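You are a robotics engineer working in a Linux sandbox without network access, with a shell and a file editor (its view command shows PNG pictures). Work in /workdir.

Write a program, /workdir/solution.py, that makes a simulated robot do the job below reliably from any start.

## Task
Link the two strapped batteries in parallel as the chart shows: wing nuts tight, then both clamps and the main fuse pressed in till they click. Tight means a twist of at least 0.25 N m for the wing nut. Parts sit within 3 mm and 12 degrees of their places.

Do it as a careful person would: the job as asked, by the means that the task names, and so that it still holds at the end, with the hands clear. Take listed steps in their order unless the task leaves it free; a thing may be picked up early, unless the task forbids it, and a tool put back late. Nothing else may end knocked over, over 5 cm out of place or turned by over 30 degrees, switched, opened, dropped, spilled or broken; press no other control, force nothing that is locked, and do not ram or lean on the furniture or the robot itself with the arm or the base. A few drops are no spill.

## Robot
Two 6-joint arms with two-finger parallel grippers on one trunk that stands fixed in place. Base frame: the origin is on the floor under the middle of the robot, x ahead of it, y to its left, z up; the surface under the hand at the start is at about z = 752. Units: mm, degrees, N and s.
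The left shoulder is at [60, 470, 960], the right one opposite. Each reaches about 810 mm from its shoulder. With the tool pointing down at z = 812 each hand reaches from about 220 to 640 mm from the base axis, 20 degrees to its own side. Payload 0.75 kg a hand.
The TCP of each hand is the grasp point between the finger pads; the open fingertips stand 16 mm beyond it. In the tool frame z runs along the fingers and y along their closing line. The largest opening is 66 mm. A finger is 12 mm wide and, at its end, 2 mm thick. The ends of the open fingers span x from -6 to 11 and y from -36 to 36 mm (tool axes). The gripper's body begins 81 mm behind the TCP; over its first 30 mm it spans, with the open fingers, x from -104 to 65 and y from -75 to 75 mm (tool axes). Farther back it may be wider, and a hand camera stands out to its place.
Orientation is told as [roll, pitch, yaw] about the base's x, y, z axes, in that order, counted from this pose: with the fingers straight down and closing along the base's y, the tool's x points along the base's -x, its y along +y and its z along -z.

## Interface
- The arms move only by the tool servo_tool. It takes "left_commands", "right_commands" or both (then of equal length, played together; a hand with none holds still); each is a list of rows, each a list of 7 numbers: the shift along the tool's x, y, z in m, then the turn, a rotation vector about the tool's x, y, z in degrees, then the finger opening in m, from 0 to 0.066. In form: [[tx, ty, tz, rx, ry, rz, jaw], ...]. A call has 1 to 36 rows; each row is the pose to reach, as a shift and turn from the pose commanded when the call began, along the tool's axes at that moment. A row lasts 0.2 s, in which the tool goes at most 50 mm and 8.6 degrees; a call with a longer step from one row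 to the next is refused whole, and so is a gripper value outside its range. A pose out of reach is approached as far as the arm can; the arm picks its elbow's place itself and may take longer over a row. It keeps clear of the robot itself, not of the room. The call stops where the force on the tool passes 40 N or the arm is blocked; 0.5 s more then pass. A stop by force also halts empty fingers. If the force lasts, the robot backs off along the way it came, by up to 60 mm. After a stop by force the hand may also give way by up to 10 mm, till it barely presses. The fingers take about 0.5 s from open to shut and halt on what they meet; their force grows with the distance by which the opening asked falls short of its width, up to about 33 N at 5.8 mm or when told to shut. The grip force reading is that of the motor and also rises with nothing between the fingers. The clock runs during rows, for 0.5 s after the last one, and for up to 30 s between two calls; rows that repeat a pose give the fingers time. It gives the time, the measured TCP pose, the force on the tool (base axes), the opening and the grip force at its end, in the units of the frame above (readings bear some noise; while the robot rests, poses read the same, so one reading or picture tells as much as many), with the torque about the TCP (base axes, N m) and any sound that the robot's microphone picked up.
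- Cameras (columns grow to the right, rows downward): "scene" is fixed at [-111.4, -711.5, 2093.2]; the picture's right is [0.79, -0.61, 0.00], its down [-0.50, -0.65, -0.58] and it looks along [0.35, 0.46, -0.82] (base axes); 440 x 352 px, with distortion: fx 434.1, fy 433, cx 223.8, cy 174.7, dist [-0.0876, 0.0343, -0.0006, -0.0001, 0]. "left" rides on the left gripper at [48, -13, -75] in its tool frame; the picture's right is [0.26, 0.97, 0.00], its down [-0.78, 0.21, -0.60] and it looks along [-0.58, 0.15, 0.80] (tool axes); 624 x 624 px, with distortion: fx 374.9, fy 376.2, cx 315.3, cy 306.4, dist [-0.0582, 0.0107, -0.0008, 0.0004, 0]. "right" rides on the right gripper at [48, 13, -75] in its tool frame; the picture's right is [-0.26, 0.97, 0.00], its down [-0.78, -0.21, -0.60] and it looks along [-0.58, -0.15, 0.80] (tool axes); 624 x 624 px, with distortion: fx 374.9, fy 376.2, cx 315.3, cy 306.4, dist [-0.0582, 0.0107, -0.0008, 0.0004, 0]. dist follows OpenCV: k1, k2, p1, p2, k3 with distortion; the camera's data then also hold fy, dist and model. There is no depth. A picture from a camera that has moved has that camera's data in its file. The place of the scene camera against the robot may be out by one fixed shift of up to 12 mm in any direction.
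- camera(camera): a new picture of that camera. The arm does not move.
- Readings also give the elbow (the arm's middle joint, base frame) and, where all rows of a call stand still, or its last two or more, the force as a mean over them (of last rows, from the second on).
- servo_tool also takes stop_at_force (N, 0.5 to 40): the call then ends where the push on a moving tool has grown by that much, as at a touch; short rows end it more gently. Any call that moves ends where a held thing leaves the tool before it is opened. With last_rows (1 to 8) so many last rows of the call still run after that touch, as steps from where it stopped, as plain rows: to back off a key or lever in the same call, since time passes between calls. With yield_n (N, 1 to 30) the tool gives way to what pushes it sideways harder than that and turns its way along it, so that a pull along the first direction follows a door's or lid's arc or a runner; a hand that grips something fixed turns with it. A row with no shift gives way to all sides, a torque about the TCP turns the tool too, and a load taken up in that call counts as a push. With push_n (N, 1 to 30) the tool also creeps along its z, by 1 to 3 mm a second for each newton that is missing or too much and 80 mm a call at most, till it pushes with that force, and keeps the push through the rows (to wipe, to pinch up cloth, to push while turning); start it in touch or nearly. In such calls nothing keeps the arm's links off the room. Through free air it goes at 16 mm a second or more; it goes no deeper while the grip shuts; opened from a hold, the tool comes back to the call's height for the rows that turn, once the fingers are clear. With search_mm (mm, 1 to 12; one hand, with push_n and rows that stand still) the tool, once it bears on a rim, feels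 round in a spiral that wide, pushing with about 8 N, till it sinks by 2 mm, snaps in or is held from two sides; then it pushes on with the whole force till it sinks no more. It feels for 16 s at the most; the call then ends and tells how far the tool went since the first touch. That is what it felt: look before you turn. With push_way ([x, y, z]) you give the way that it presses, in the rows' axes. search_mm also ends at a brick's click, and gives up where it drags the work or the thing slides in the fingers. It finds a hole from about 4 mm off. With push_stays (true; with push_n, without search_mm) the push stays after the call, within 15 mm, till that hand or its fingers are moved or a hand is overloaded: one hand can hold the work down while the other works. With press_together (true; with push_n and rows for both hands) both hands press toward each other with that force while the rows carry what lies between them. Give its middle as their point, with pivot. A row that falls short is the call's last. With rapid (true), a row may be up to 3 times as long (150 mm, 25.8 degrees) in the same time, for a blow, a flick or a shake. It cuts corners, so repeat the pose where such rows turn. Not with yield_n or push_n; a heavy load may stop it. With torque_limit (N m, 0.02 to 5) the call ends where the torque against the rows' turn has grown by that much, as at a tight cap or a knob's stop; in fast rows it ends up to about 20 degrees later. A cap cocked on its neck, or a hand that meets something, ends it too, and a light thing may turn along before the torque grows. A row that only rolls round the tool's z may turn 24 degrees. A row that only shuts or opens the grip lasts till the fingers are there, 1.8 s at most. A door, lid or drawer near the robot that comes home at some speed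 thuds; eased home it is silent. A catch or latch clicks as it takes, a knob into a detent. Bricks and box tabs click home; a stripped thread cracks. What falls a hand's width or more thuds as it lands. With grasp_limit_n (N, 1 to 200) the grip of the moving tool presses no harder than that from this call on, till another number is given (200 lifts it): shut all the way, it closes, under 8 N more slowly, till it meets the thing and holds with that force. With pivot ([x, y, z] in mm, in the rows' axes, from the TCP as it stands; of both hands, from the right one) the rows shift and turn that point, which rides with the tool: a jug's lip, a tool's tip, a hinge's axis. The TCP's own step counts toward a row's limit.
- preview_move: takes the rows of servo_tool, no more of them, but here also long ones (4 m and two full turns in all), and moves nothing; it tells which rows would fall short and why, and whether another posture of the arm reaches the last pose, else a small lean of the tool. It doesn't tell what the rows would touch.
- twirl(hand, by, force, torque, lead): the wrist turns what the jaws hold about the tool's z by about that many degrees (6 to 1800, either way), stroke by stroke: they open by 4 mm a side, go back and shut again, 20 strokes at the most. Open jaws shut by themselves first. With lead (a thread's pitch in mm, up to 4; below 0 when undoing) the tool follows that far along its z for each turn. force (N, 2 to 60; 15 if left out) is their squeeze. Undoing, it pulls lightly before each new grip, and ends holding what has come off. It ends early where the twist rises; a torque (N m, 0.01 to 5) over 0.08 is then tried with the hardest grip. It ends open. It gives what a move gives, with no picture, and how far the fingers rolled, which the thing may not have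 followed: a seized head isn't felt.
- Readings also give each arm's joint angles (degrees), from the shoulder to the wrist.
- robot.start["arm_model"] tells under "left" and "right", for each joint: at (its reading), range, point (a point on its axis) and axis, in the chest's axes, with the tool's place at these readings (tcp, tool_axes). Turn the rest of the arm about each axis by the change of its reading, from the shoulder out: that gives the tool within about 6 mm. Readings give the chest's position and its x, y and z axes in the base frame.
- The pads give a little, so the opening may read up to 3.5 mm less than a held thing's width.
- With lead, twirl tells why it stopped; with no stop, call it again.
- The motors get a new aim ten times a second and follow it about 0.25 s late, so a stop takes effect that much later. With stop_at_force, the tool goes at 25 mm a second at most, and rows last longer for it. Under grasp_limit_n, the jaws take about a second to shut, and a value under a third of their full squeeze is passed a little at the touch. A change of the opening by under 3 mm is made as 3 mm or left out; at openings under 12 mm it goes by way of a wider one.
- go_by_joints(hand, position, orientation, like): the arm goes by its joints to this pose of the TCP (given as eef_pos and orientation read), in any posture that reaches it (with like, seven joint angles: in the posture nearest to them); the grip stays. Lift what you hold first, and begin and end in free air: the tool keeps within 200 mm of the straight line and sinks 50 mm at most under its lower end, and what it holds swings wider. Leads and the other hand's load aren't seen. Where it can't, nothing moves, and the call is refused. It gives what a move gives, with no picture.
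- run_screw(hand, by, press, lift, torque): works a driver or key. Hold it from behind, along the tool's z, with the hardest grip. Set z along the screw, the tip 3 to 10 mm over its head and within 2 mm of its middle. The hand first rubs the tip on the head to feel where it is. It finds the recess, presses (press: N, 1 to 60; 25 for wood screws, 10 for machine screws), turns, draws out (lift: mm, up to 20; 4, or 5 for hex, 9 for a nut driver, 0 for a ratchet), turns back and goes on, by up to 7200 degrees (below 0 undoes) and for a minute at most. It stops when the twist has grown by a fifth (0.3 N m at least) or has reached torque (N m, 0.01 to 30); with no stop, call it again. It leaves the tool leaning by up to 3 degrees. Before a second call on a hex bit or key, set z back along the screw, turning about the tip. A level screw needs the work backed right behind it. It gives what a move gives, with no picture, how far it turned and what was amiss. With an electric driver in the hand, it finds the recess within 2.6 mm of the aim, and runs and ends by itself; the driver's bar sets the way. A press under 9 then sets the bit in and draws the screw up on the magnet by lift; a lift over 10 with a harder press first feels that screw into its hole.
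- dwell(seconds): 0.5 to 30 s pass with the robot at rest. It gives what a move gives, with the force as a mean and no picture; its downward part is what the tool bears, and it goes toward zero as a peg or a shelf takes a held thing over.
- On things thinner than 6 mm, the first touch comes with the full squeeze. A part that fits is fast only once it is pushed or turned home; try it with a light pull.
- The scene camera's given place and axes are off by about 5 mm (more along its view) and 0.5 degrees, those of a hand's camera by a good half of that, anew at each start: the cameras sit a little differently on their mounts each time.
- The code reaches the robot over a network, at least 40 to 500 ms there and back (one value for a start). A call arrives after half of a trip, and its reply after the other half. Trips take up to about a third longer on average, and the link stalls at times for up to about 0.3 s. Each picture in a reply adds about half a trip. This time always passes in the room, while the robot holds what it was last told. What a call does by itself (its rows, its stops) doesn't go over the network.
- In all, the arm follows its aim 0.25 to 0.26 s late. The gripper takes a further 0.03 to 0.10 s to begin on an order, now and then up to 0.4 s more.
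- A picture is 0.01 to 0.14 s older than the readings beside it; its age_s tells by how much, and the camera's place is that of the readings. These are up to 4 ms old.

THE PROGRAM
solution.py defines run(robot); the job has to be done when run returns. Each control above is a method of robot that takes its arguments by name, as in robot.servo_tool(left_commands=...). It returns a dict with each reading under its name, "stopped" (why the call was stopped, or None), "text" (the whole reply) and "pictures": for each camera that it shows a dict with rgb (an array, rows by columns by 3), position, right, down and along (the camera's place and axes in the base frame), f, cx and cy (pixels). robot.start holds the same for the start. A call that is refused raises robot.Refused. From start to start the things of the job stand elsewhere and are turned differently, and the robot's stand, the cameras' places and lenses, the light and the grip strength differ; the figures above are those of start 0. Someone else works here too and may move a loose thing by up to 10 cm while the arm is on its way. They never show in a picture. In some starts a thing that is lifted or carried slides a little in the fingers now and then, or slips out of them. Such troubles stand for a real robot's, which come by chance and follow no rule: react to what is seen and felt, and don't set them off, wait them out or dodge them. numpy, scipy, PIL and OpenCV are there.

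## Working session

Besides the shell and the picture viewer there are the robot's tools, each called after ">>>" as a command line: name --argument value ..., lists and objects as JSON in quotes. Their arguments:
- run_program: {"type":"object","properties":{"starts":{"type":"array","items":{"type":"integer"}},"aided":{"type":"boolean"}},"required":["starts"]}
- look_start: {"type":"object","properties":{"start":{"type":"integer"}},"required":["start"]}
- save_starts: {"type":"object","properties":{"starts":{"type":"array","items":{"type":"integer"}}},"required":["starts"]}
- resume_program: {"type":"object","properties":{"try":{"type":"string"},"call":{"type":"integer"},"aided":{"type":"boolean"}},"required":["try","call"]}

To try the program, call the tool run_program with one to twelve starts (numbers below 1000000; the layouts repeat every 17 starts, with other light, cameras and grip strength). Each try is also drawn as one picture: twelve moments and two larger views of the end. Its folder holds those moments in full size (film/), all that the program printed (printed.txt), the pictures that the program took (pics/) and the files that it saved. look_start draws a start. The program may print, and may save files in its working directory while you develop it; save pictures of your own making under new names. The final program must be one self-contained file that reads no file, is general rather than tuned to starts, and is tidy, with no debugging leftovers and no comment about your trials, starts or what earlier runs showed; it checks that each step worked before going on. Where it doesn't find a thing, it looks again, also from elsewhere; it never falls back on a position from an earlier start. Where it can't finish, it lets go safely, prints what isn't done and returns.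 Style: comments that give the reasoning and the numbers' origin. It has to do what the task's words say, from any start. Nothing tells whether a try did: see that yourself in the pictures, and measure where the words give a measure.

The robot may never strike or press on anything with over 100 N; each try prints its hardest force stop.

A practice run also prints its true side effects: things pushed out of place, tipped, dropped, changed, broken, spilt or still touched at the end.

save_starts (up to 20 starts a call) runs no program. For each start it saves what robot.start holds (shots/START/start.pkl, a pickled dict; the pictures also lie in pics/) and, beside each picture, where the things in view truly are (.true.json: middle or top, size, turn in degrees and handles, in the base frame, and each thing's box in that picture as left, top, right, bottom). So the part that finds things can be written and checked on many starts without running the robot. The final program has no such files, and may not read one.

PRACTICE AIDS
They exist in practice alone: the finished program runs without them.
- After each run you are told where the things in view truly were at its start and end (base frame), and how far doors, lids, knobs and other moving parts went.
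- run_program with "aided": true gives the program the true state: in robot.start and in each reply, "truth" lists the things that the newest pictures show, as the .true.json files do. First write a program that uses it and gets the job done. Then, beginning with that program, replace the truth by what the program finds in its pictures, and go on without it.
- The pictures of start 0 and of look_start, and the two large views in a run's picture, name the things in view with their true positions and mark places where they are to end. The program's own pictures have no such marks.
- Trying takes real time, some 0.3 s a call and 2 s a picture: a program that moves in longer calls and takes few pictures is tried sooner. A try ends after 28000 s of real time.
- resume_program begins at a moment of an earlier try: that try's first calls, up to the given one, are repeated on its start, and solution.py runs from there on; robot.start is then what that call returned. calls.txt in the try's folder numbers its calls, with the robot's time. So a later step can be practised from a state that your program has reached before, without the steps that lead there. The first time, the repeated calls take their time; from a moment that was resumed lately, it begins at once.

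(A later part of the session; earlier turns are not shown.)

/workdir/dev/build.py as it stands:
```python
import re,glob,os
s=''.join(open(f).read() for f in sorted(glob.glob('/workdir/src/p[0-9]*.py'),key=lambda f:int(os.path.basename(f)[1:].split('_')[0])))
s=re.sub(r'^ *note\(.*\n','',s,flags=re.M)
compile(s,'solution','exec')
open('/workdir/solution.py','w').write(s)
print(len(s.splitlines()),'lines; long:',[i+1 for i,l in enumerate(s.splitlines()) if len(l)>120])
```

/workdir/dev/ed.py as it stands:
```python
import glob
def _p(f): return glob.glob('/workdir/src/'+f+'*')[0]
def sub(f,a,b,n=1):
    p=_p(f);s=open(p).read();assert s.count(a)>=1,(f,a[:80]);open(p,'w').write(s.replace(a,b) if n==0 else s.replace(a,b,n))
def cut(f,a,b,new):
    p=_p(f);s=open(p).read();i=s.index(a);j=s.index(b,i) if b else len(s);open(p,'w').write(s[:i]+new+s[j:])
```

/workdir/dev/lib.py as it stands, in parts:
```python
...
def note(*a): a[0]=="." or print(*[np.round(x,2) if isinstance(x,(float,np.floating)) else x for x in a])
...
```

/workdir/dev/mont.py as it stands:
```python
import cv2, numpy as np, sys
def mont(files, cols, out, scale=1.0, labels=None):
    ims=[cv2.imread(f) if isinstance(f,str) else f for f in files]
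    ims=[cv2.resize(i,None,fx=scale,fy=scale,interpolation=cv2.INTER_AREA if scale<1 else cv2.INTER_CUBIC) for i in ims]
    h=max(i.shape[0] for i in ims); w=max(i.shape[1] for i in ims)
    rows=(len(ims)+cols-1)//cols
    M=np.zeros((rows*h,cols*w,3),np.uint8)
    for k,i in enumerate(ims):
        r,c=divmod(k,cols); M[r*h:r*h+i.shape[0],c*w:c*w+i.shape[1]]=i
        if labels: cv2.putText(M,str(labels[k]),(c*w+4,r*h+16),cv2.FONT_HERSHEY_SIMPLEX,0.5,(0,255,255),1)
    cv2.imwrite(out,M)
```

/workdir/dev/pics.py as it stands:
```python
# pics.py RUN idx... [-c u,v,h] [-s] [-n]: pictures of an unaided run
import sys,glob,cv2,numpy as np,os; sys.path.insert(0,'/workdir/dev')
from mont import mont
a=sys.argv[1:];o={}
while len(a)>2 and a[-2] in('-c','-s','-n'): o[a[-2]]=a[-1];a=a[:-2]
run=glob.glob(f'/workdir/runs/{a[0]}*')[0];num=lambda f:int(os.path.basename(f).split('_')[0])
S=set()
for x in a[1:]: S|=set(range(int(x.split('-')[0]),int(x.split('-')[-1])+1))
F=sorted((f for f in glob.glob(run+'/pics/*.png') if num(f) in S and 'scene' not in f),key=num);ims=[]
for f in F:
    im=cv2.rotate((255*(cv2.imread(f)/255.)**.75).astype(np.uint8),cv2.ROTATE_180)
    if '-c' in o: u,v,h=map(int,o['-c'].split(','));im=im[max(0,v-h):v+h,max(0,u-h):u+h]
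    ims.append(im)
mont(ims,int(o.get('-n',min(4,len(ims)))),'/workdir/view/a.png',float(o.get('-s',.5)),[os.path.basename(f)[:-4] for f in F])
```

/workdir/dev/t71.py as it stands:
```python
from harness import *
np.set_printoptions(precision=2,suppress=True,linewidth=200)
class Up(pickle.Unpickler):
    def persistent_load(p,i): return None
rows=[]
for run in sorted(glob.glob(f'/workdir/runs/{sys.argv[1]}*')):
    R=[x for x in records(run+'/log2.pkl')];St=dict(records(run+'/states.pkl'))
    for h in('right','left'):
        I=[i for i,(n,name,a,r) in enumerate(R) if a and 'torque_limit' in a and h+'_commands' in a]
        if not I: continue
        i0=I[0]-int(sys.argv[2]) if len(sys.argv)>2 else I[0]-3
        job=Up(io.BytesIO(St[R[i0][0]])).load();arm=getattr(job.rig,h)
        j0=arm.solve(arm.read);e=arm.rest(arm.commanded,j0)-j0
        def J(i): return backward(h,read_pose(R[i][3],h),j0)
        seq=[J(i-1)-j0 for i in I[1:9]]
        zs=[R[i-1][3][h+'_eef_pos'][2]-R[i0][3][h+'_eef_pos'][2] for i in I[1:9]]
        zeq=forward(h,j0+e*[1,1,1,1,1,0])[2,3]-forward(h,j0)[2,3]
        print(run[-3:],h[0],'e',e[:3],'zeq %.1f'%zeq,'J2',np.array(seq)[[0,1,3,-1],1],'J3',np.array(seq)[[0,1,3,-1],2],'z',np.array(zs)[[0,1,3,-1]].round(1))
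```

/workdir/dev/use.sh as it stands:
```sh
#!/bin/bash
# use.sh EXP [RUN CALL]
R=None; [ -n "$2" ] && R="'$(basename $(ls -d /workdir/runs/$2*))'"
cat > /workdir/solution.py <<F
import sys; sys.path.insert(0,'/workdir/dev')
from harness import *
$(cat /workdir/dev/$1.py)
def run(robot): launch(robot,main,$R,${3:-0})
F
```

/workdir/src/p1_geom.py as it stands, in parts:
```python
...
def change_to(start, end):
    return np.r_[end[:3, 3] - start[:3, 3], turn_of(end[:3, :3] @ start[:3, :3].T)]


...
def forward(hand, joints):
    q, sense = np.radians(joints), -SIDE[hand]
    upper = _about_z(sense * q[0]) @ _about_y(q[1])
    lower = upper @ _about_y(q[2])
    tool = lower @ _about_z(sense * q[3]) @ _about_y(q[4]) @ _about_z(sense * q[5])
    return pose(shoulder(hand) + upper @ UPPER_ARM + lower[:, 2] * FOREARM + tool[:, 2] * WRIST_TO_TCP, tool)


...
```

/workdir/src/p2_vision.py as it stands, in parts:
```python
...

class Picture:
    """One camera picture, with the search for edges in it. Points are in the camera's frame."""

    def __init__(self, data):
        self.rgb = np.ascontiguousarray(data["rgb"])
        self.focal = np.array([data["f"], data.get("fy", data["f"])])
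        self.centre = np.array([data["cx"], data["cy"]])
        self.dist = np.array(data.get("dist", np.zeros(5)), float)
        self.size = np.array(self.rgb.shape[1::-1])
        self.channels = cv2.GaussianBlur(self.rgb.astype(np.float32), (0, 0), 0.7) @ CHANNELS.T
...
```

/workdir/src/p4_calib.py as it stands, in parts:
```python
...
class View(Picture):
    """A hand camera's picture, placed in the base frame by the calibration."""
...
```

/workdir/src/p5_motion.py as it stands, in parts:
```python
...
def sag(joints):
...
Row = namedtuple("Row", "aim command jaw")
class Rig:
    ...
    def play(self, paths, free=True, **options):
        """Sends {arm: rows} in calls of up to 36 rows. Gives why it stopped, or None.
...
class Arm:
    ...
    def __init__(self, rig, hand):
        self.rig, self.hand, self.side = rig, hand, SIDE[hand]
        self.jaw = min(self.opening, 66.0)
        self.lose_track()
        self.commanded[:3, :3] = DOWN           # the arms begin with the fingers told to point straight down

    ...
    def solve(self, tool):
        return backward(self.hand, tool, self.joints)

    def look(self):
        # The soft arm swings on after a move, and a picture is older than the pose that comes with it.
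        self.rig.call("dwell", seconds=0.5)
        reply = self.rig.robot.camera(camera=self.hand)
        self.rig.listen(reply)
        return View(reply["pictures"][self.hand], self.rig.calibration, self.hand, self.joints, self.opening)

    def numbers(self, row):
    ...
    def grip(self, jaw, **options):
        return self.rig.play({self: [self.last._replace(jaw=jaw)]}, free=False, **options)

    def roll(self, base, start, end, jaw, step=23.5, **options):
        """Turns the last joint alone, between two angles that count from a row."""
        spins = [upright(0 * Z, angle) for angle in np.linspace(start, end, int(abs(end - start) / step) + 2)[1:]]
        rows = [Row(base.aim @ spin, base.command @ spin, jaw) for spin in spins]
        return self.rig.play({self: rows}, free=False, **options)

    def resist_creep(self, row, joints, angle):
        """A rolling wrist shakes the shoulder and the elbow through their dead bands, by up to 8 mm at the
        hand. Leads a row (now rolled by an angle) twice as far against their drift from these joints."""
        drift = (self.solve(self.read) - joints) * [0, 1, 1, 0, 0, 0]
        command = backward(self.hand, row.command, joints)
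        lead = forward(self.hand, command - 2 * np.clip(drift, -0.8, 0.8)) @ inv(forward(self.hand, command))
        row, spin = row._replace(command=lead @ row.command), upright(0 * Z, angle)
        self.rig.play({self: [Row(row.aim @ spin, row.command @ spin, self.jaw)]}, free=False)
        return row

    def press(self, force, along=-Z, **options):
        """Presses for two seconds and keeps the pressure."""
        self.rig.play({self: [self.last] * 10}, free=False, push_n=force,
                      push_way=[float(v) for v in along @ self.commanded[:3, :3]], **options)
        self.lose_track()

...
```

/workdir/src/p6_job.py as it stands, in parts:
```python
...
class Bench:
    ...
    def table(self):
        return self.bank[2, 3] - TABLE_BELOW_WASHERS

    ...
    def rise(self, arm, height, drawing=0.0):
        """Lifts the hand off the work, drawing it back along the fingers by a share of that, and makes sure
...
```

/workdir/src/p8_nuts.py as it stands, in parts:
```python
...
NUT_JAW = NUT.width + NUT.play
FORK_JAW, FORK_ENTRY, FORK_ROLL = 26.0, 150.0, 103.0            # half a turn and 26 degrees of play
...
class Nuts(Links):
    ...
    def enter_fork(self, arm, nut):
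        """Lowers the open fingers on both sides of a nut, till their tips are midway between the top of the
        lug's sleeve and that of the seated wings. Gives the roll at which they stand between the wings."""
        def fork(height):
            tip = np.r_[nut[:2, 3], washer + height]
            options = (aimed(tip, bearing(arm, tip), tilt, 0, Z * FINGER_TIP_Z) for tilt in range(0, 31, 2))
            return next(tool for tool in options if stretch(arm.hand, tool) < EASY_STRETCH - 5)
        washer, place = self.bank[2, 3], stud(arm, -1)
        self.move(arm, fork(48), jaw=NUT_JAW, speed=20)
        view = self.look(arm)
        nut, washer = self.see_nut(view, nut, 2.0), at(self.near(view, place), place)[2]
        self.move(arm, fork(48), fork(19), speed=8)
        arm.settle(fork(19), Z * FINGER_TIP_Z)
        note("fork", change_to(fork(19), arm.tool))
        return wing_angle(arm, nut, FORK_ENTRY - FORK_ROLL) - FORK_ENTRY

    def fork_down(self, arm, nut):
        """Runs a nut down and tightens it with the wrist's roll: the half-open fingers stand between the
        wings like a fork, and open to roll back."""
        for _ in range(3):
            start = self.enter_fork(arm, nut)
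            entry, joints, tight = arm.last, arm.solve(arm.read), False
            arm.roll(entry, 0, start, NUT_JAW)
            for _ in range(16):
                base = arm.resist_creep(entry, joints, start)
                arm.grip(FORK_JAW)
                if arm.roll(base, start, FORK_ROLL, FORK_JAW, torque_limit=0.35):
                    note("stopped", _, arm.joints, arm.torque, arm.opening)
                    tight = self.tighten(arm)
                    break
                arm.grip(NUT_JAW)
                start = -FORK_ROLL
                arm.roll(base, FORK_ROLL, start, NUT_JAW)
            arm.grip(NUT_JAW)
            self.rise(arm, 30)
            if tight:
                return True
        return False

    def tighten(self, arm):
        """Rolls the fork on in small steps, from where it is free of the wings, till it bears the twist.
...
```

```bash
cd /workdir && cat src/p7_links.py; ls runs/056_start223/pics | grep png | tr '\n' ' ' | cut -c1-1500
```

```text
# ------------------------------------------------------------------ the links
# A link is stiff: its rings lie as far apart as the studs, and each lug points 28 degrees off the line
# between them. No arm reaches both batteries' far studs, so each arm fits the ring on its own side.

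LUG_SPLAY = 28.0
LINK_SWING = 8.6            # the free ring comes down 30 mm beside its stud, short of the post


def stud(arm, end):
    """A stud on this arm's side, in the batteries' frame; end is -1 for + (near) and 1 for - (far)."""
    return np.array([end * STUD_X, arm.side * TERMINAL_Y, 0.0])


class Links(Bench):
    def tipped(self, ring, tip):
        """A ring tipped about the line between the link's two studs, which doesn't lift the other ring."""
        return turned_about(ring, ring[:3, 3], -self.bank[:3, 1] * tip)

    def ring_tip(self, arm, goal, hold):
        """How far to tip a ring over its stud, with the strain then. A tipped hand reaches farther, and
        the hole still passes the stud up to 20 degrees."""
        def strain(tip):
            tool = self.tipped(shifted(goal, Z * 14), tip) @ hold
            return self.strain(arm, tool) + (tip / 15) ** 2 + max(12 - self.gap(tool), 0) ** 2 / 25
        return min((strain(tip), tip) for tip in (0, 5, 10, 15))

    def lug_hold(self, arm, found, goal):
        """The hold on a lug that suits both where it lies and where it goes."""
        def hold(tilt, lean):
            # Close to the ring, which then levers little, but 4 mm clear of the neck: that is wider than
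            # the barrel and would be pinched at a corner.
            tool = low_hold(0 * X, 0, tilt, lean)
            tool = shifted(tool, X * (23 - at(tool, (FINGER_TIP_X[1], 0, FINGER_TIP_Z))[0]))
            return Hold(tool, self.strain(arm, found @ tool) + self.ring_tip(arm, goal, tool)[0]
                        + (lean / 15) ** 2 + (tilt / 100) ** 2)
        if angle_between(found[:3, 0], goal[:3, 0]) > 85:       # the link's other end
            return Hold(hold(3, 0).tool, np.inf)
        return easiest(hold(tilt, lean) for tilt in range(3, 53, 4) for lean in (0, -5, 5, -10, 10))

    def ring_goal(self, arm, end, swing):
        """A lug on this arm's stud, with the link swung about that stud toward the posts by an angle."""
        yaw = heading(-self.bank[:3, 1] * arm.side) + (LUG_SPLAY - swing) * arm.side * end
        return upright(at(self.bank, stud(arm, end)), yaw)

    def first_ring(self, arm, lug, end, found=None):
        """Brings the link, and puts the ring by which it is carried on this arm's stud."""
        goal = self.ring_goal(arm, end, LINK_SWING)
        held = self.fetch(arm, lug, lambda found: self.lug_hold(arm, found, goal), found)
        # Its way keeps off the table's and the batteries' edges, over which it would be lost if it slipped.
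        inward = X * np.clip(self.bank[0, 3] - 65 - arm.aim[0, 3], 0, 120)
        self.move(arm, self.within_reach(arm, shifted(arm.aim, Z * 80)),
                  self.raised(arm, shifted(arm.aim, inward), LIFTED), speed=25)
        for shift, height in ((-70 * end * X, LIFTED), (0 * X, 110)):
            held = self.still_held(arm, lug, self.look(arm), held)
            if self.ring_tip(arm, goal, inv(held))[0] > AWKWARD:
                raise Trouble(f"the {lug.name} swung round in the fingers")
            self.move(arm, self.raised(arm, shifted(goal, shift) @ inv(held), height), speed=22)
        self.thread_ring(arm, lug, held, goal, stud(arm, end))
        self.park(arm)

    def free_lug(self, arm, end, swing):
        """The lug on this arm's side of a link that is swung about the other stud toward the posts."""
        pivot = at(self.bank, stud(arm, end) * [1, -1, 1])
        return turned_about(self.ring_goal(arm, end, 0), pivot, Z * swing * arm.side * end)

    def find_free_lug(self, arm, lug, end):
        """Looks along the circle that the free ring can lie on. Gives the lug's pose, or None."""
        hold = self.lug_hold(arm, self.free_lug(arm, end, LINK_SWING), self.ring_goal(arm, end, 0)).tool
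        best = None
        for swing in (LINK_SWING / 2, 20, -8):
            self.travel(arm, self.within_reach(arm, backed_off(self.free_lug(arm, end, swing) @ hold, 75)), 66)
            view = self.look(arm)
            # A cable that was bent on the way shortens the link and turns the lug; or that lies on the stud.
            for bend, height in ((0, 0), (0, 4), (12, 0), (24, 0), (0, STUD_HEIGHT)):
                bent = upright(X * bend + Z * height, bend * arm.side * end)
                guesses = [self.free_lug(arm, end, swing + more) @ bent for more in range(-10, 11, 2)]
                fit = view.find(lug.shape, guesses, spread(3, 3, 2, 3, 3, 5), 2)
                if fit.count > 30 and (best is None or fit.share ** 2 * fit.count > best.share ** 2 * best.count):
                    best = fit
                if best is not None and best.share > 0.65:
                    break
            note("second", swing, best and (best.share, best.count, change_to(self.ring_goal(arm, end, 0), best.pose)))
            if best is not None and best.share > 0.5:
                break
        return levelled(best.pose) if best is not None and best.share > 0.42 else None

    def other_ring(self, arm, lug, end):
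        """Puts the free ring of a link on this arm's stud. False if it can't be got at."""
        goal = self.ring_goal(arm, end, 0)
        for _ in range(3):
            found = self.find_free_lug(arm, lug, end)
            hold = None if found is None else self.lug_hold(arm, found, goal)
            if hold is None or hold.strain > AWKWARD:
                break
            if norm((found[:3, 3] - goal[:3, 3]) / [4, 4, 7]) < 1:         # it has dropped on by itself
                return True
            self.travel(arm, self.within_reach(arm, backed_off(found @ hold.tool, 60)), lug.width + lug.play)
            held = self.take(arm, lug, found, hold.tool)
            if held is not None:
                self.thread_ring(arm, lug, held, goal, stud(arm, end))
                return True
        self.park(arm)
        return False

    def ring_on(self, arm, lug, end):
        """The pose of the lug whose ring is on this arm's stud, or None. It then hides the brass washer."""
        place = stud(arm, end)
        self.travel(arm, self.viewing(arm, at(self.bank, place), 55), 66)
        view = self.look(arm)
        target = at(self.near(view, place), place)
        guesses = [pose(target + Z * height, self.ring_goal(arm, end, swing)[:3, :3])
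                   for height in (0, 4) for swing in range(-24, 33, 8)]
        fit = view.find(lug.shape, guesses, spread(1.5, 1.5, 2, 4, 4, 5))
        bare = view.share_of(YELLOW, target + circle(8, 0, range(0, 360, 10)))
        note("ring on", fit.share, fit.count, fit.pose[:3, 3] - target, bare)
        self.park(arm)
        on = bare < 0.35 and fit.share > 0.3 and norm((fit.pose[:3, 3] - target) / [5, 5, 9]) < 1
        return levelled(fit.pose) if on else None

    def fit_link(self, first, second, colour, end):
        lug = LUGS[colour]
        on = [arm for arm in (first, second) if self.retry and self.ring_on(arm, lug, end) is not None]
        if len(on) == 2:
            return
        if on == [second]:
            first, second = second, first
        elif not on:
            self.first_ring(first, lug, end)
        if not self.other_ring(second, lug, end):
            # The free end has swung out of reach: the link is laid anew.
            self.first_ring(first, lug, end, self.ring_on(first, lug, end))
            self.other_ring(second, lug, end)
        # Lifting the second ring may lever the first one off, so both are looked at.
        if any(self.ring_on(arm, lug, end) is None for arm in (second, first)):
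            raise Trouble(f"a {lug.name} is not on its stud")

    def thread_ring(self, arm, lug, held, goal, place):
        """Lowers a held ring over a stud. The hole has 0.6 mm of play, about what the arm can aim for, so
        the ring is rubbed round on the stud's top under a light press until the camera sees it sink."""
        def tool(height, aside=0 * Z):
            return self.tipped(pose(target + Z * height + aside, goal[:3, :3]), tip) @ inv(held)
        target, tip = goal[:3, 3], self.ring_tip(arm, goal, inv(held))[1]
        self.move(arm, self.within_reach(arm, tool(STUD_HEIGHT + 9)), speed=12)
        for attempt in range(8):
            view = self.look(arm)
            held = self.still_held(arm, lug, view, held)
            target = at(self.near(view, place), place)
            off = at(view.tool @ held, 0 * Z) - target
            note("ring", off, turn_of(view.tool[:3, :3] @ held[:3, :3] @ goal[:3, :3].T), arm.joints, stretch(arm.hand, arm.tool))
            if off[2] < STUD_HEIGHT - 2 and norm(off[:2]) < 2.5:
                break
            if self.ring_tip(arm, goal, inv(held))[0] > AWKWARD:
                raise Trouble(f"the {lug.name} swung round in the fingers")
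            self.move(arm, tool(STUD_HEIGHT + 4), speed=6)
            arm.settle(tool(STUD_HEIGHT + 4), held[:3, 3])
            low = STUD_HEIGHT - 4.5 - min(attempt, 4)
            # Across its reach the arm is so soft that a stuck ring needs a much wider lead.
            oval = turn(Z * bearing(arm, target)) * [1.5 + 0.3 * attempt, 1.5 + 1.5 * min(attempt, 3), 0]
            rubs = [tool(low, oval @ way(angle)) for angle in range(0, 361, 60)]
            arm.go(tool(low + 1), *rubs, tool(low - 1), speed=4, free=False)
        else:
            raise Trouble(f"the {lug.name} would not go over its stud")
        arm.go(tool(1.0 + 0.45 * tip), speed=5, free=False)
        self.let_go(arm, height=30)
000_left.png 000_right.png 000_scene.png 005_left.png 008_left.png 012_left.png 016_left.png 020_left.png 024_left.png 028_left.png 031_left.png 036_right.png 040_right.png 043_right.png 048_right.png 051_right.png 056_right.png 059_right.png 063_right.png 068_right.png 072_right.png 076_right.png 082_right.png 086_right.png 090_right.png 094_right.png 102_right.png 1030_left.png 1034_right.png 1037_right.png 1040_right.png 1045_right.png 1049_right.png 1055_right.png 1058_right.png 1075_right.png 1079_left.png 1082_left.png 1085_left.png 1092_left.png 1095_left.png 110_left.png 1110_left.png 1113_left.png 1116_left.png 1122_left.png 1126_left.png 1133_left.png 1136_left.png 1155_left.png 1159_right.png 115_left.png 1162_right.png 1165_right.png 1168_right.png 1173_right.png 1178_right.png 1185_right.png 1188_right.png 1204_right.png 1210_right.png 1213_right.png 1216_right.png 1219_right.png 121_left.png 1222_right.png 1229_right.png 1233_right.png 1240_right.png 124_left.png 1256_right.png 131_left.png 138_left.png 143_right.png 148_left.png 151_left.png 155_left.png 165_left.png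 168_left.png 172_left.png 176_left.png 183_left.png 191_right.png 194_right.png 199_right.png 204_right.png 207_right.png 213_right.png 219_right.png 224_left.png 228_right.png 232_right.png 235_right.png 240_right.png 245_right.png 252_right.png 256_right.png 266_right.png 272_right.png 275_right.png 280_right.png 284_right.png 287_right.png 292_right.png 295_right.png 299_right.png 304_right.png 
```

```bash
cd /workdir && sed -n 275,546p src/p6_job.py
```

```text
                & (norm(points[:, :2] - shoulder(arm.hand)[:2], axis=1) < 760) & (points[:, 0] > 150))

    def on_top(self, points, clear=0.0):
        """Which points lie over the batteries, this far clear of the studs."""
        x, y, _ = abs(at(inv(self.bank), points)).T
        return (x < 190) & (y < 210) & (np.hypot(x - STUD_X, y - TERMINAL_Y) >= clear)

    def fitted(self, part, frame):
        """Whether a fit is that of a nut which already sits on a stud."""
        return part.name == NUT.name and self.on_top(frame[None, :3, 3])[0] > self.on_top(frame[None, :3, 3], 12)[0]

    def overhead(self, arm, table, views=None):
        """The map of the table or of the batteries' top, by default from the latest search."""
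        views = views or self.views.get((arm, table), [])
        if table:
            return Overhead(views, self.table, lambda points: self.on_table(arm, points))
        return Overhead(views, self.bank[2, 3], lambda points: self.on_top(points, WING_TIP + 4))

    def viewpoints(self, arm):
        """Places to look from, each with whether it is for the table. The open fingers hide two wedges of
        each picture, so they overlap. A part is on the batteries only if it has fallen there."""
        middle = (self.bank[1, 3] + (186 + 660) * arm.side) / 2
        for x, aside, z, tilt in ((340, -50, 1040, -15), (400, -130, 1030, -15), (340, 40, 1040, -15),
                                  (520, -20, 1000, 0), (520, -110, 1000, 0), (270, -130, 1030, -20)):
            yield self.within_reach(arm, aimed(np.array([x, middle + aside * arm.side, z]), 0, tilt)), True
        for x, y in ((-140, 160), (30, 160), (30, 50), (-140, 50)) if self.retry else ():
            point = at(self.bank, (x, y * arm.side, 115))
            yield self.within_reach(arm, aimed(point, bearing(arm, point))), False

    def scan(self, arm, view, part, table):
        """Fits of a part in a picture of the table or of the batteries' top."""
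        def wanted(points):
            return self.on_table(arm, points) if table else self.on_top(points, 12 * (part is NUT))
        level = self.table + 5 * (part is FUSE) if table else self.bank[2, 3] - 1.5     # the fuse has a rest
        fits = view.scan(part if table else on_dark(part), level, wanted)
        fits = [fit._replace(pose=rested(fit.pose, part.rest)) for fit in fits]
        if self.retry and part.name in TETHERED and max((fit.share for fit in fits), default=0) < 0.55:
            fits += view.scan(on_dark(part), level + 10, wanted, askew=True)
        note("scan", part.name, [(round(fit.share, 2), fit.pose[:3, 3].round()) for fit in sorted(fits, key=lambda fit: -fit.share)[:3]])
        return [fit for fit in fits if fit.share > 0.4 and not view.reddened(part, fit.pose)]

    def sightings(self, arm, part, choose, limits):
        """Poses at which the part seems to lie, looking from one place after another, in one round for
        each limit of strain."""
        for limit in limits:
            doubtful, blocked, tried = [], [], []
            for viewpoint, table in self.viewpoints(arm):
                self.travel(arm, viewpoint, jaw=66)
                view = self.look(arm)
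                self.views[arm, table] = self.views.get((arm, table), [])[-5 if table else -3:] + [view]
                rated = [(choose(fit.pose).strain, fit) for fit in self.scan(arm, view, part, table)]
                for strain, fit in sorted(rated, key=lambda one: one[0] - 4 * one[1].share):
                    if strain >= limit:
                        blocked.append(fit)
                    elif fit.share < 0.52:
                        doubtful.append(fit)
                    elif sum(norm(fit.pose[:3, 3] - place) < 20 for place in tried) < 2:
                        tried.append(fit.pose[:3, 3])
                        yield fit.pose
            for fit in sorted(doubtful, key=lambda fit: -fit.share)[:3]:
                yield fit.pose
            best = max(blocked, key=lambda fit: fit.share, default=None)
            if part is FUSE and blocked and best.share > 0.55:          # it has rolled up to something
                found = self.move_clear(arm, part, best.pose, 0 * Z, 90)
                yield from [] if found is None else [rested(found, part.rest)]

    def find_again(self, arm, part, found):
        """The part's pose from close by, or None: it may have been moved since it was seen."""
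        view, shape = self.look(arm), (on_dark(part) if self.up_top(found[:3, 3]) else part).shape
        fit = view.find(shape, [found], spread(4, 4, 3.5, 1.5, 1.5, 5), 4)
        note("again", part.name, round(fit.share, 2), int(fit.count), change_to(found, fit.pose).round(1))
        if self.retry and fit.share < 0.62:
            askew = view.find_askew(shape, found)
            note("askew", round(askew.share, 2), int(askew.count), change_to(found, askew.pose).round(1))
            if askew.share > max(fit.share + 0.06, 0.48) and askew.count > 30 and not self.fitted(part, askew.pose):
                return askew.pose
        good = fit.share > 0.48 and fit.count > 30 and not self.fitted(part, fit.pose)
        return rested(fit.pose, found) if good else None

    def take(self, arm, part, found, hold):
        """Comes down on a part, shuts the fingers and lifts it. Gives its pose in the tool, or None."""
        self.move(arm, self.within_reach(arm, backed_off(found @ hold, 28)), speed=15)
        fit = self.look(arm).find(part.shape, [found], spread(1.5, 1.5, 1.5, 0.7, 0.7, 2.5))
        note("take", fit.share, fit.count, change_to(found, fit.pose))
        if fit.share < 0.4 or self.fitted(part, fit.pose):
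            return None
        grasp = fit.pose @ hold
        self.move(arm, shifted(grasp, Z * 12), grasp, speed=7)
        # Fingertips that already stand on the ground would only be twisted by a correction.
        miss = at(arm.tool, FINGERTIP) - at(grasp, FINGERTIP)
        if arm.force[2] > 10 and miss[2] < 6:
            grasp = shifted(grasp, Z * miss[2])
            arm.ease()
        elif part.name == NUT.name or norm(miss / [2, 2, 3]) > 1:
            arm.settle(grasp, tolerance=1.2, tries=2)
        held = inv(arm.tool) @ fit.pose
        note("at grasp", change_to(grasp, arm.tool), arm.joints, arm.force)
        if norm(change_to(grasp, arm.tool)) < 7:
            arm.grip(0)
            self.sources[arm] = grasp
            gripped = 5 < arm.opening < part.width + 2
            if gripped and not arm.go(shifted(arm.aim, Z * 24), speed=8) and arm.tool[2, 3] > grasp[2, 3] + 7:
                held = self.in_hand(arm, part, self.look(arm), held)
                if held is not None:
                    return held
        note("not taken", arm.opening)
        self.put_back(arm)
        return None

    def in_hand(self, arm, part, view, held):
        """Measures a held part's pose in the tool anew; it may have slid, or swung round between the pads.
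        None if it isn't there."""
        swung = [turned_about(held, PAD, Y * angle) for angle in range(-75, 76, 15)]
        for guesses, doubt in (([held], 1.5), ([held], 4.5), (swung, 3)):
            covariance = in_axes(spread(*doubt * np.array([1, 1, 1, 1.5, 3, 1.5])), view.tool[:3, :3])
            fit = view.find(part.shape, [view.tool @ guess for guess in guesses], covariance)
            note("held" if fit.share < 0.6 or norm(change_to(held, inv(view.tool) @ fit.pose)) > 4 else ".", round(fit.share, 2), int(fit.count), change_to(held, inv(view.tool) @ fit.pose), arm.opening)
            if fit.share > 0.5 and fit.count > 25 and arm.opening > 5:
                view.screens.append((part.shape, inv(view.camera) @ fit.pose, 1.0))
                return inv(view.tool) @ fit.pose
        return None

    def still_held(self, arm, part, view, held):
        held = self.in_hand(arm, part, view, held)
        if held is None:
            raise Trouble(f"the {part.name} slipped out")
        return held

    def pick(self, arm, part, found, choose):
        """Picks up a part from about where it was seen, with the hold that choose(pose) gives.
        Gives its pose in the tool, or None."""
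        def approach(hold):
            self.travel(arm, self.within_reach(arm, backed_off(found @ hold.tool, 70)), part.width + part.play)
        for _ in range(3):
            approach(choose(found))
            found = self.find_again(arm, part, found)
            hold = None if found is None else choose(found)
            if hold is None or hold.strain > AWKWARD:
                return None
            if norm(change_to(arm.tool, found @ hold.tool)[3:]) > 15:
                approach(hold)
            held = self.take(arm, part, found, hold.tool)
            if held is not None:
                return held
        return None

    def try_fetch(self, arm, part, choose, limits, found=None):
        """Picks up a part from where it has been found, or else from wherever it is sighted."""
        for found in chain([] if found is None else [found], self.sightings(arm, part, choose, limits)):
            held = self.pick(arm, part, found, choose)
            if held is not None:
                return held
        return None

    def fetch(self, arm, part, choose, found=None):
        """Finds a part and picks it up. Gives its pose in the tool."""
        held = self.try_fetch(arm, part, choose, (AWKWARD, AWKWARD), found)
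        if held is None:
            raise Trouble(f"the {part.name} was not picked up")
        return held

    def free_spots(self, arm):
        """Places on the table that the latest search shows bare, with room for the open fingers."""
        spots = np.array([(x, y * arm.side, self.table) for x in range(300, 521, 44) for y in range(200, 561, 40)])
        spots = spots[self.overhead(arm, True).bare(spots)]
        if not len(spots):
            raise Trouble("there is no room to set a part down")
        return spots

    def move_clear(self, arm, part, found, middle, step, overhead=None):
        """Takes a part that lies too near something, or oddly, in any way that the hand fits (turned in these
        steps against the part), and lays it in the open. Gives about where it is then, or None."""
        def hold(yaw, tilt):
            tool = low_hold(self.ground(at(found, middle)), heading(found[:3, 0]) + yaw, tilt, 0, 66)
            return Hold(tool, self.low_strain(arm, tool, 66, overhead) + (wrap(yaw, 90) / 30) ** 2 + (tilt / 80) ** 2)
        grasp, strain = easiest(hold(yaw, tilt) for yaw in range(0, 360, step) for tilt in range(-20, 51, 10))
        note("move clear", strain, backward(arm.hand, grasp))
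        if strain > AWKWARD:
            return None
        self.travel(arm, self.within_reach(arm, backed_off(grasp, 45)), 66)
        closer = self.find_again(arm, part, found)
        if closer is not None:
            grasp = shifted(grasp, (at(closer, middle) - at(found, middle)) * [1, 1, 0])
        self.move(arm, shifted(grasp, Z * 20), speed=12)
        arm.settle(shifted(grasp, Z * 20), tolerance=1.5)
        arm.go(grasp, speed=7, stop_at_force=15)
        arm.grip(0)
        self.sources[arm] = grasp = arm.tool
        note("blind", arm.opening, arm.force)
        if arm.opening < 2:
            self.let_go(arm, 30)
            return found
        # The spot has to leave the hand room, whichever way the part comes to lie.
        spot = min(self.free_spots(arm), key=lambda spot: sum(
            self.strain(arm, low_hold(spot, yaw, tilt)) for yaw, tilt in ((0, 30), (0, -20), (70, 0), (-70, 0))))
        point = self.ground(at(found, middle))
        laid = min((turned_about(shifted(grasp, spot - point), spot, Z * yaw) for yaw in range(0, 360, 20)),
                   key=lambda tool: self.strain(arm, tool) + norm(change_to(grasp, tool)[3:]) / 200)
        self.rise(arm, 40, 0.4)
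        self.travel(arm, shifted(laid, Z * 40), speed=20, height=CARRY_HEIGHT)
        arm.go(shifted(laid, Z * 2), speed=8, stop_at_force=15)
        self.let_go(arm)
        return laid @ inv(grasp) @ found

    def set_down(self, arm, part, held, spot):
        """Lays a held part on a level, with a light touch, and lets go."""
        self.carry(arm, held, shifted(spot, Z * 38))
        held = self.still_held(arm, part, self.look(arm), held)
        self.move(arm, shifted(spot, Z * 4) @ inv(held), speed=8)
        arm.press(3)
        arm.ease()
        note("laid", change_to(spot, arm.tool @ held), arm.force)
        self.let_go(arm)

    def let_go(self, arm, extra=14.0, height=45.0, drawing=0.4):
        """Opens the fingers and rises."""
        arm.grip(min(arm.opening + extra, 66))
        self.sources.pop(arm, None)
        self.rise(arm, height, drawing)

    def put_back(self, arm):
        """Lays what a hand still holds where it was taken from, and frees the hand."""
        if arm in self.sources and arm.opening > 5:
            source = self.sources[arm]
            if norm(change_to(arm.tool, source)) > 40:
                self.rise(arm, 25)
                self.travel(arm, self.within_reach(arm, shifted(source, Z * 25)), speed=20)
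            arm.go(shifted(source, Z), speed=8, free=False)
            arm.ease()
        self.let_go(arm, drawing=0)

    def lower_onto(self, arm, part, held, goal, locate, rim, rest):
        """Lowers a held part onto its seat, which locate(view) measures. It meets a rim this high over the
        seat if it is a little off, and comes to rest this high if not. Gives the part's pose in the tool
        and the seat's pose."""
        def tool(height):
            return shifted(goal, Z * height) @ inv(held)
        snaps = self.rig.snaps
        self.move(arm, self.within_reach(arm, tool(rim + 11)), speed=12)
        view = self.look(arm)
        held, goal = self.still_held(arm, part, view, held), locate(view)
        for _ in range(4):
            self.move(arm, tool(rim + 4), speed=6)
            arm.settle(tool(rim + 4), held[:3, 3])
            over_seat = norm(change_to(arm.tool, tool(rim + 4))[:2]) < 7        # a cable may pull the soft arm aside
            for options in ({}, {"search_mm": 5}) if over_seat else ():
                arm.press(8, **options)
                view = self.look(arm)
                held = self.still_held(arm, part, view, held)
                off = at(view.tool, held[:3, 3]) - goal[:3, 3]
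                note("lowered", part.name, options, off, turn_of((view.tool @ held @ inv(goal))[:3, :3]), arm.force)
                if self.rig.snaps > snaps or norm(off[:2]) < 3 and off[2] < rest:
                    return held, goal
            arm.ease()
            self.move(arm, tool(rim + 8), speed=8)
            view = self.look(arm)
            held, goal = self.still_held(arm, part, view, held), locate(view)
        raise Trouble(f"the {part.name} would not go onto its seat")

    def near(self, view, point):
        """The batteries' pose as it shows about a point of them. Measured in the same picture as a held
        part, it is free of what the calibration leaves over."""
        bank = self.nearby.get(view.hand, self.bank)
        for doubt in (1.2, 3.5):
            covariance = carried(spread(doubt, doubt, doubt, 0.3, 0.3, 0.4), bank[:3, 3] - at(bank, point))
            as_before = shifted(self.bank, at(bank, point) - at(self.bank, point))
            fit = view.find(BATTERIES, [self.bank, as_before], covariance)
            note("near" if fit.share < 0.5 or norm(at(fit.pose, point) - at(self.bank, point)) > 2.5 else ".", round(fit.share, 2), int(fit.count), at(fit.pose, point) - at(self.bank, point))
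            if fit.share > 0.45 and fit.count > 12:
                bank = self.nearby[view.hand] = fit.pose
                break
        return bank
```

```bash
cd /workdir && python dev/pics.py 056_start223 94-155 -s 0.5 -n 4
```

```text
(no output)
```

View /workdir/view/a.png

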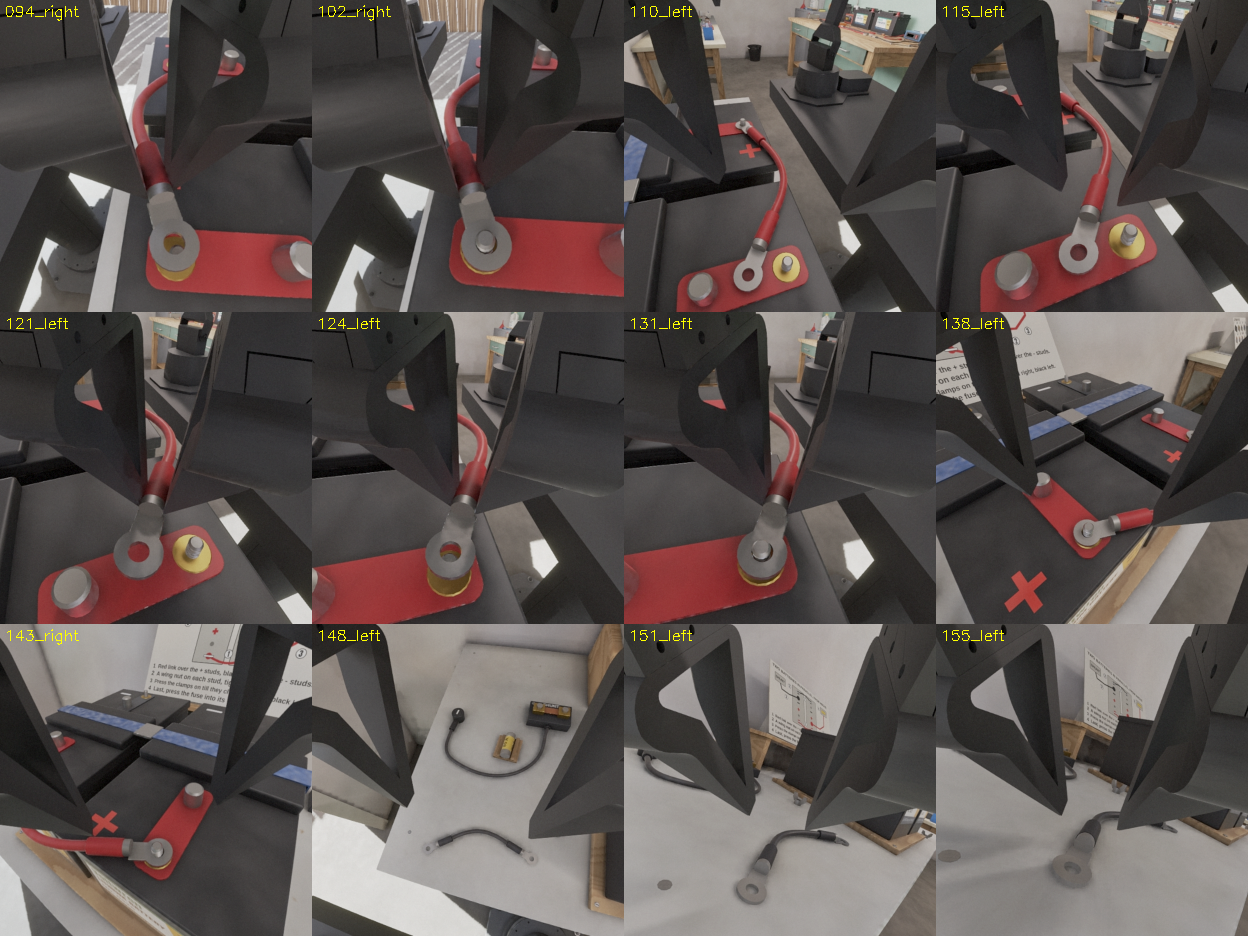

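```bash
cd /workdir && ls runs/056_start223/pics | grep png | sort -n | tr '\n' ' ' | sed 's/_right.png/r/g; s/_left.png/l/g'
```

```text
000l 000r 000_scene.png 005l 008l 012l 016l 020l 024l 028l 031l 036r 040r 043r 048r 051r 056r 059r 063r 068r 072r 076r 082r 086r 090r 094r 102r 110l 115l 121l 124l 131l 138l 143r 148l 151l 155l 165l 168l 172l 176l 183l 191r 194r 199r 204r 207r 213r 219r 224l 228r 232r 235r 240r 245r 252r 256r 266r 272r 275r 280r 284r 287r 292r 295r 299r 304r 307r 310r 316r 319r 322r 328r 333r 336r 339r 343r 346r 351r 354r 357r 363r 374r 380r 385r 388r 393r 397r 400r 403r 408r 411r 417r 427r 432r 435r 441r 444r 449r 454r 458r 463r 474r 478r 483r 486r 489r 492r 497r 501r 509r 519r 597r 600r 637r 641l 644l 647l 650l 658l 662l 667l 680l 685l 688l 694l 697l 700l 703l 706l 709l 712l 715l 718l 724l 727l 730l 735l 738l 741l 746l 749l 753l 756l 759l 764l 776l 781l 784l 790l 793l 796l 799l 802l 807l 810l 815l 827l 831l 835l 838l 841l 844l 847l 850l 853l 858l 862l 870l 873l 885l 972l 1030l 1034r 1037r 1040r 1045r 1049r 1055r 1058r 1075r 1079l 1082l 1085l 1092l 1095l 1110l 1113l 1116l 1122l 1126l 1133l 1136l 1155l 1159r 1162r 1165r 1168r 1173r 1178r 1185r 1188r 1204r 1210r 1213r 1216r 1219r 1222r 1229r 1233r 1240r 1256r 
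```

```bash
cd /workdir && python dev/pics.py 056_start223 489-637 -s 0.66 -n 3
```

```text
(no output)
```

View /workdir/view/a.png

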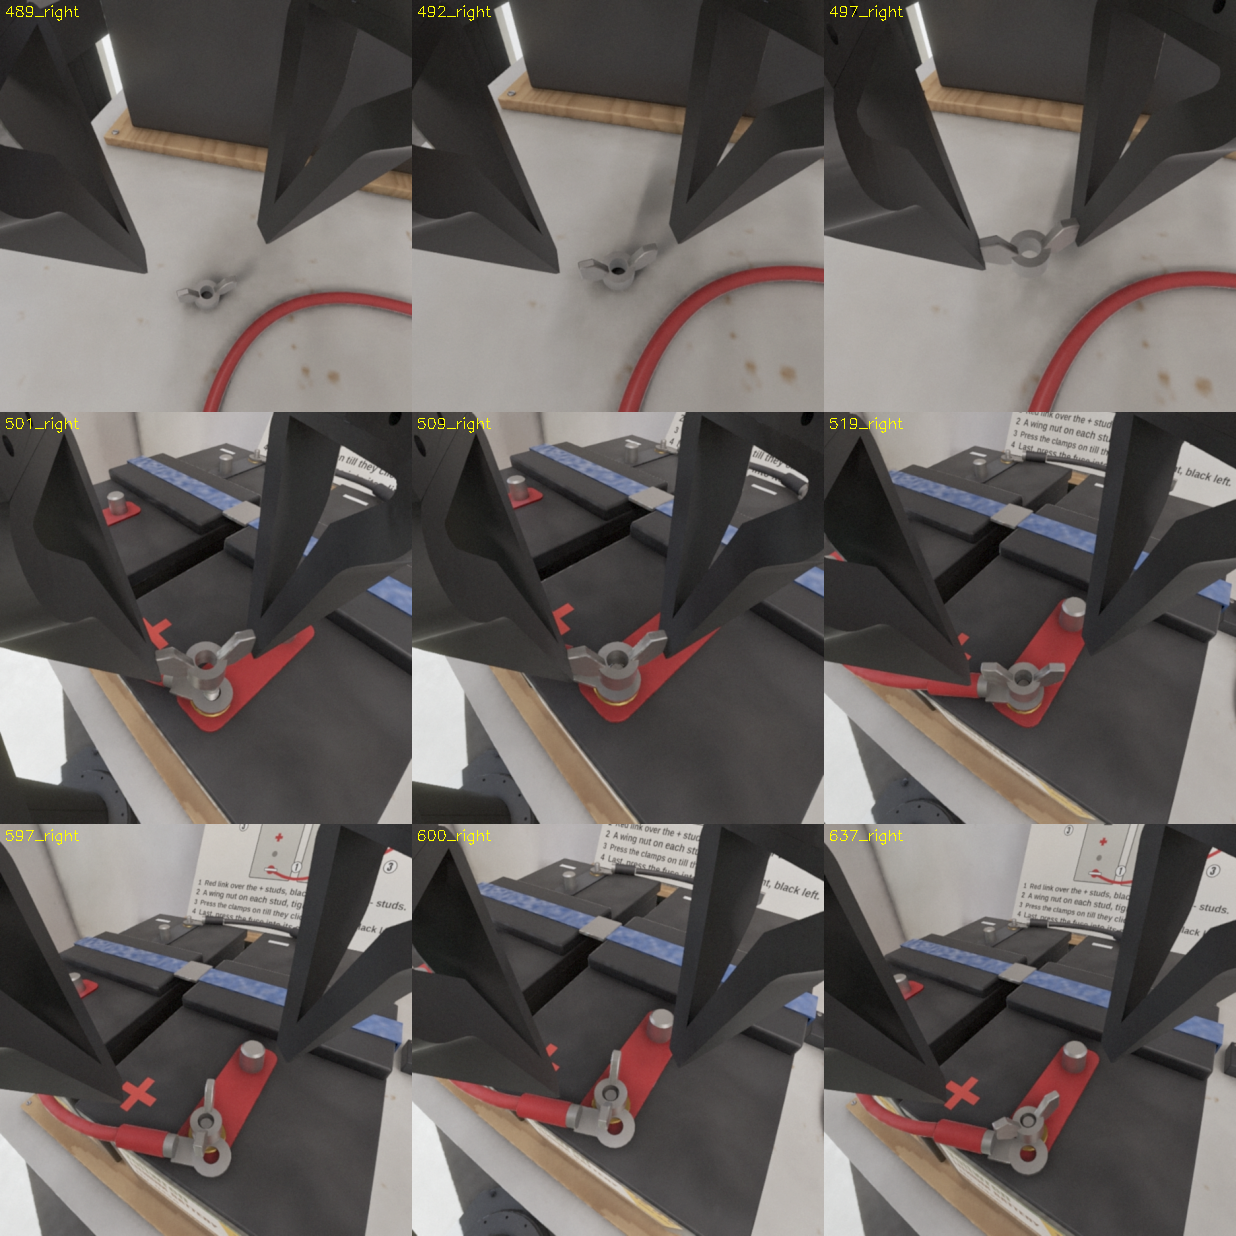

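```bash
cd /workdir && cp -r src dev/src_056 && python - <<'E'
import sys; sys.path.insert(0,'dev')
from ed import *
cut('p5','    def resist_creep','    def press(','''    def relax(self):
        """Takes the lead against friction off the command. A rolling wrist shakes the other joints through
        their dead bands, and the hand would creep after that lead by up to 8 mm."""
        joints = self.solve(self.read)
        self.rig.play({self: [Row(self.tool, forward(self.hand, joints + sag(joints)), self.jaw)]}, free=False)

''')
sub('p5','''        self.jaw = min(self.opening, 66.0)
''','''        self.jaw, self.balance = min(self.opening, 66.0), None
''')
sub('p5','''        return View(reply["pictures"][self.hand], self.rig.calibration, self.hand, self.joints, self.opening)
''','''        picture = reply["pictures"][self.hand]
        if self.balance is None:                # the first look is at the table
            self.balance = white_balance(picture["rgb"])
        picture = dict(picture, rgb=np.clip(np.rint(picture["rgb"] * self.balance), 0, 255).astype(np.uint8))
        return View(picture, self.rig.calibration, self.hand, self.joints, self.opening)
''')
sub('p2','''class Picture:
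''','''def white_balance(rgb):
    """Gains that undo a camera's colour cast, from a picture whose lighter half mostly shows the table.
    That is a warm white, in the proportions that a neutral camera gives it."""
    colours = rgb.reshape(-1, 3) + 1.0
    colours = colours[colours.max(1) < 252]
    light = colours[colours.sum(1) >= np.median(colours.sum(1))]
    return np.clip([1.04, 1, 0.98] / np.median(light / light[:, 1:2], axis=0), 0.65, 1.5)


class Picture:
''')
cut('p8','''            start = self.enter_fork(arm, nut)''','''            arm.grip(NUT_JAW)
            self.rise(arm, 30)''','''            start = self.enter_fork(arm, nut)
            base, angle, tight = arm.last, 0, False
            for _ in range(16):
                if arm.roll(base, angle, start, NUT_JAW):
                    break
                arm.grip(FORK_JAW)
                if arm.roll(base, start, FORK_ROLL, FORK_JAW, torque_limit=0.35):
                    note("stopped", _, arm.joints, arm.torque, arm.opening)
                    tight = self.tighten(arm)
                    break
                arm.grip(NUT_JAW)
                angle, start = FORK_ROLL, -FORK_ROLL
''')
sub('p8','''        note("fork", change_to(fork(19), arm.tool))
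''','''        arm.relax()
        note("fork", change_to(fork(19), arm.tool))
''')
E
sed -n '/def fork_down/,/def tighten/p' src/p8_nuts.py; cat dev/all.py; cat dev/lib.py | head -30; diff <(sed -n '/def enter_fork/,/def tighten/p' dev/src_054/p8*) <(sed -n '/def enter_fork/,/def tighten/p' src/p8*)
```

```text
    def fork_down(self, arm, nut):
        """Runs a nut down and tightens it with the wrist's roll: the half-open fingers stand between the
        wings like a fork, and open to roll back."""
        for _ in range(3):
            start = self.enter_fork(arm, nut)
            base, angle, tight = arm.last, 0, False
            for _ in range(16):
                if arm.roll(base, angle, start, NUT_JAW):
                    break
                arm.grip(FORK_JAW)
                if arm.roll(base, start, FORK_ROLL, FORK_JAW, torque_limit=0.35):
                    note("stopped", _, arm.joints, arm.torque, arm.opening)
                    tight = self.tighten(arm)
                    break
                arm.grip(NUT_JAW)
                angle, start = FORK_ROLL, -FORK_ROLL
            arm.grip(NUT_JAW)
            self.rise(arm, 30)
            if tight:
                return True
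        return False

    def tighten(self, arm):
def main(job,r):
    undone=[step[0] for step in dropwhile(lambda step: job.attempt(*step), job.steps())]
    print("Not done: " + "; ".join(undone) + "." if undone else "All done.")
import sys,pickle,glob,json,os
sys.path.insert(0,'/workdir/dev')
for _f in sorted(glob.glob('/workdir/src/p[0-9]*.py'),key=lambda f:int(os.path.basename(f)[1:].split('_')[0])): exec(compile(open(_f).read(),_f,'exec'))
from mont import mont
np.set_printoptions(linewidth=200,suppress=True,precision=2)
CAM=dict(f=374.9,fy=376.2,cx=315.3,cy=306.4,dist=[-0.0582,0.0107,-0.0008,0.0004,0])
def mkpic(bgr): return Picture({**CAM,'rgb':bgr[...,::-1]})
def draw(pic,items,centre=None,half=80,scale=3,gamma=.75):
    im=(255*(pic.rgb[...,::-1]/255.)**gamma).astype(np.uint8)
    if centre is None: c=np.array([312,312]);half=312
    else: c=np.round(centre).astype(int)
    o=c-half;M=np.array([[scale,0,-o[0]*scale],[0,scale,-o[1]*scale]],float);n=int(2*half*scale)
    im=cv2.warpAffine(im,M,(n,n),flags=cv2.INTER_CUBIC if scale>1 else cv2.INTER_AREA)
    for sh,fr in items:
        _,_,px,nm,kd=pic.outline(sh,fr)
        if not len(px): continue
        off,w=pic.edges(px,nm,kd,2)
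        for p,a,b in zip(px,off,w): cv2.circle(im,tuple(np.round((p-o)*scale*16).astype(int)),16 if scale>1.5 else 8,(0,255,0) if abs(a)<1 and b>.2 else (255,0,255),-1,cv2.LINE_AA,4)
    return cv2.rotate(im,cv2.ROTATE_180)
def fit_geometry(build,g0,views,prior,reaches=(8,5,3,2,2),gs=None,verbose=True):
    """views: list of [pic, frame(shape->cam)]; prior: per-view 6 sigmas; fits dict g and frames"""
    keys=list(g0);g=np.array([g0[k] for k in keys],float);G0=g.copy();F0=[v[1].copy() for v in views];n=len(g)
    gs=np.array([(gs or {}).get(k,5.) for k in keys])
    for reach in reaches:
        sh=build(dict(zip(keys,g)));alt=[]
        for k in range(n):
            for e in(1e-3,-1e-3):
                s2=build(dict(zip(keys,g+e*np.eye(n)[k])))
                if len(s2.samples(np.ones(3)*99)[0])==len(sh.samples(np.ones(3)*99)[0]): break
            alt.append((s2,e))
2,3c2,3
<         """Lowers the open fingers on both sides of a nut, till their tips are 5 mm over the lug's barrel.
<         Gives the row there, and the roll from it at which they stand between the wings."""
---
>         """Lowers the open fingers on both sides of a nut, till their tips are midway between the top of the
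>         lug's sleeve and that of the seated wings. Gives the roll at which they stand between the wings."""
11,17c11,16
<         nut, washer = self.see_nut(arm, view, nut, 2.0), at(self.near(view, place), place)[2]
<         self.move(arm, fork(48), fork(18), speed=8)
<         arm.settle(fork(18), Z * FINGER_TIP_Z)
<         note("fork", change_to(fork(18), arm.tool))
<         base, start = arm.last, wing_angle(arm, nut, FORK_ENTRY - FORK_ROLL) - FORK_ENTRY
<         arm.roll(base, 0, start, NUT_JAW)
<         return base, start
---
>         nut, washer = self.see_nut(view, nut, 2.0), at(self.near(view, place), place)[2]
>         self.move(arm, fork(48), fork(19), speed=8)
>         arm.settle(fork(19), Z * FINGER_TIP_Z)
>         arm.relax()
>         note("fork", change_to(fork(19), arm.tool))
>         return wing_angle(arm, nut, FORK_ENTRY - FORK_ROLL) - FORK_ENTRY
23,25c22,26
<             base, start = self.enter_fork(arm, nut)
<             tight = False
<             for stroke in range(16):
---
>             start = self.enter_fork(arm, nut)
>             base, angle, tight = arm.last, 0, False
>             for _ in range(16):
>                 if arm.roll(base, angle, start, NUT_JAW):
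>                     break
28c29
<                     note("stopped", stroke, arm.joints, arm.torque, arm.opening)
---
>                     note("stopped", _, arm.joints, arm.torque, arm.opening)
32,33c33
<                 start = -FORK_ROLL
<                 arm.roll(base, FORK_ROLL, start, NUT_JAW)
---
>                 angle, start = FORK_ROLL, -FORK_ROLL
```

```bash
cd /workdir && python dev/build.py && python dev/lint.py; dev/use.sh all
```

```text
2392 lines; long: []
unused def run
undefined set()
```

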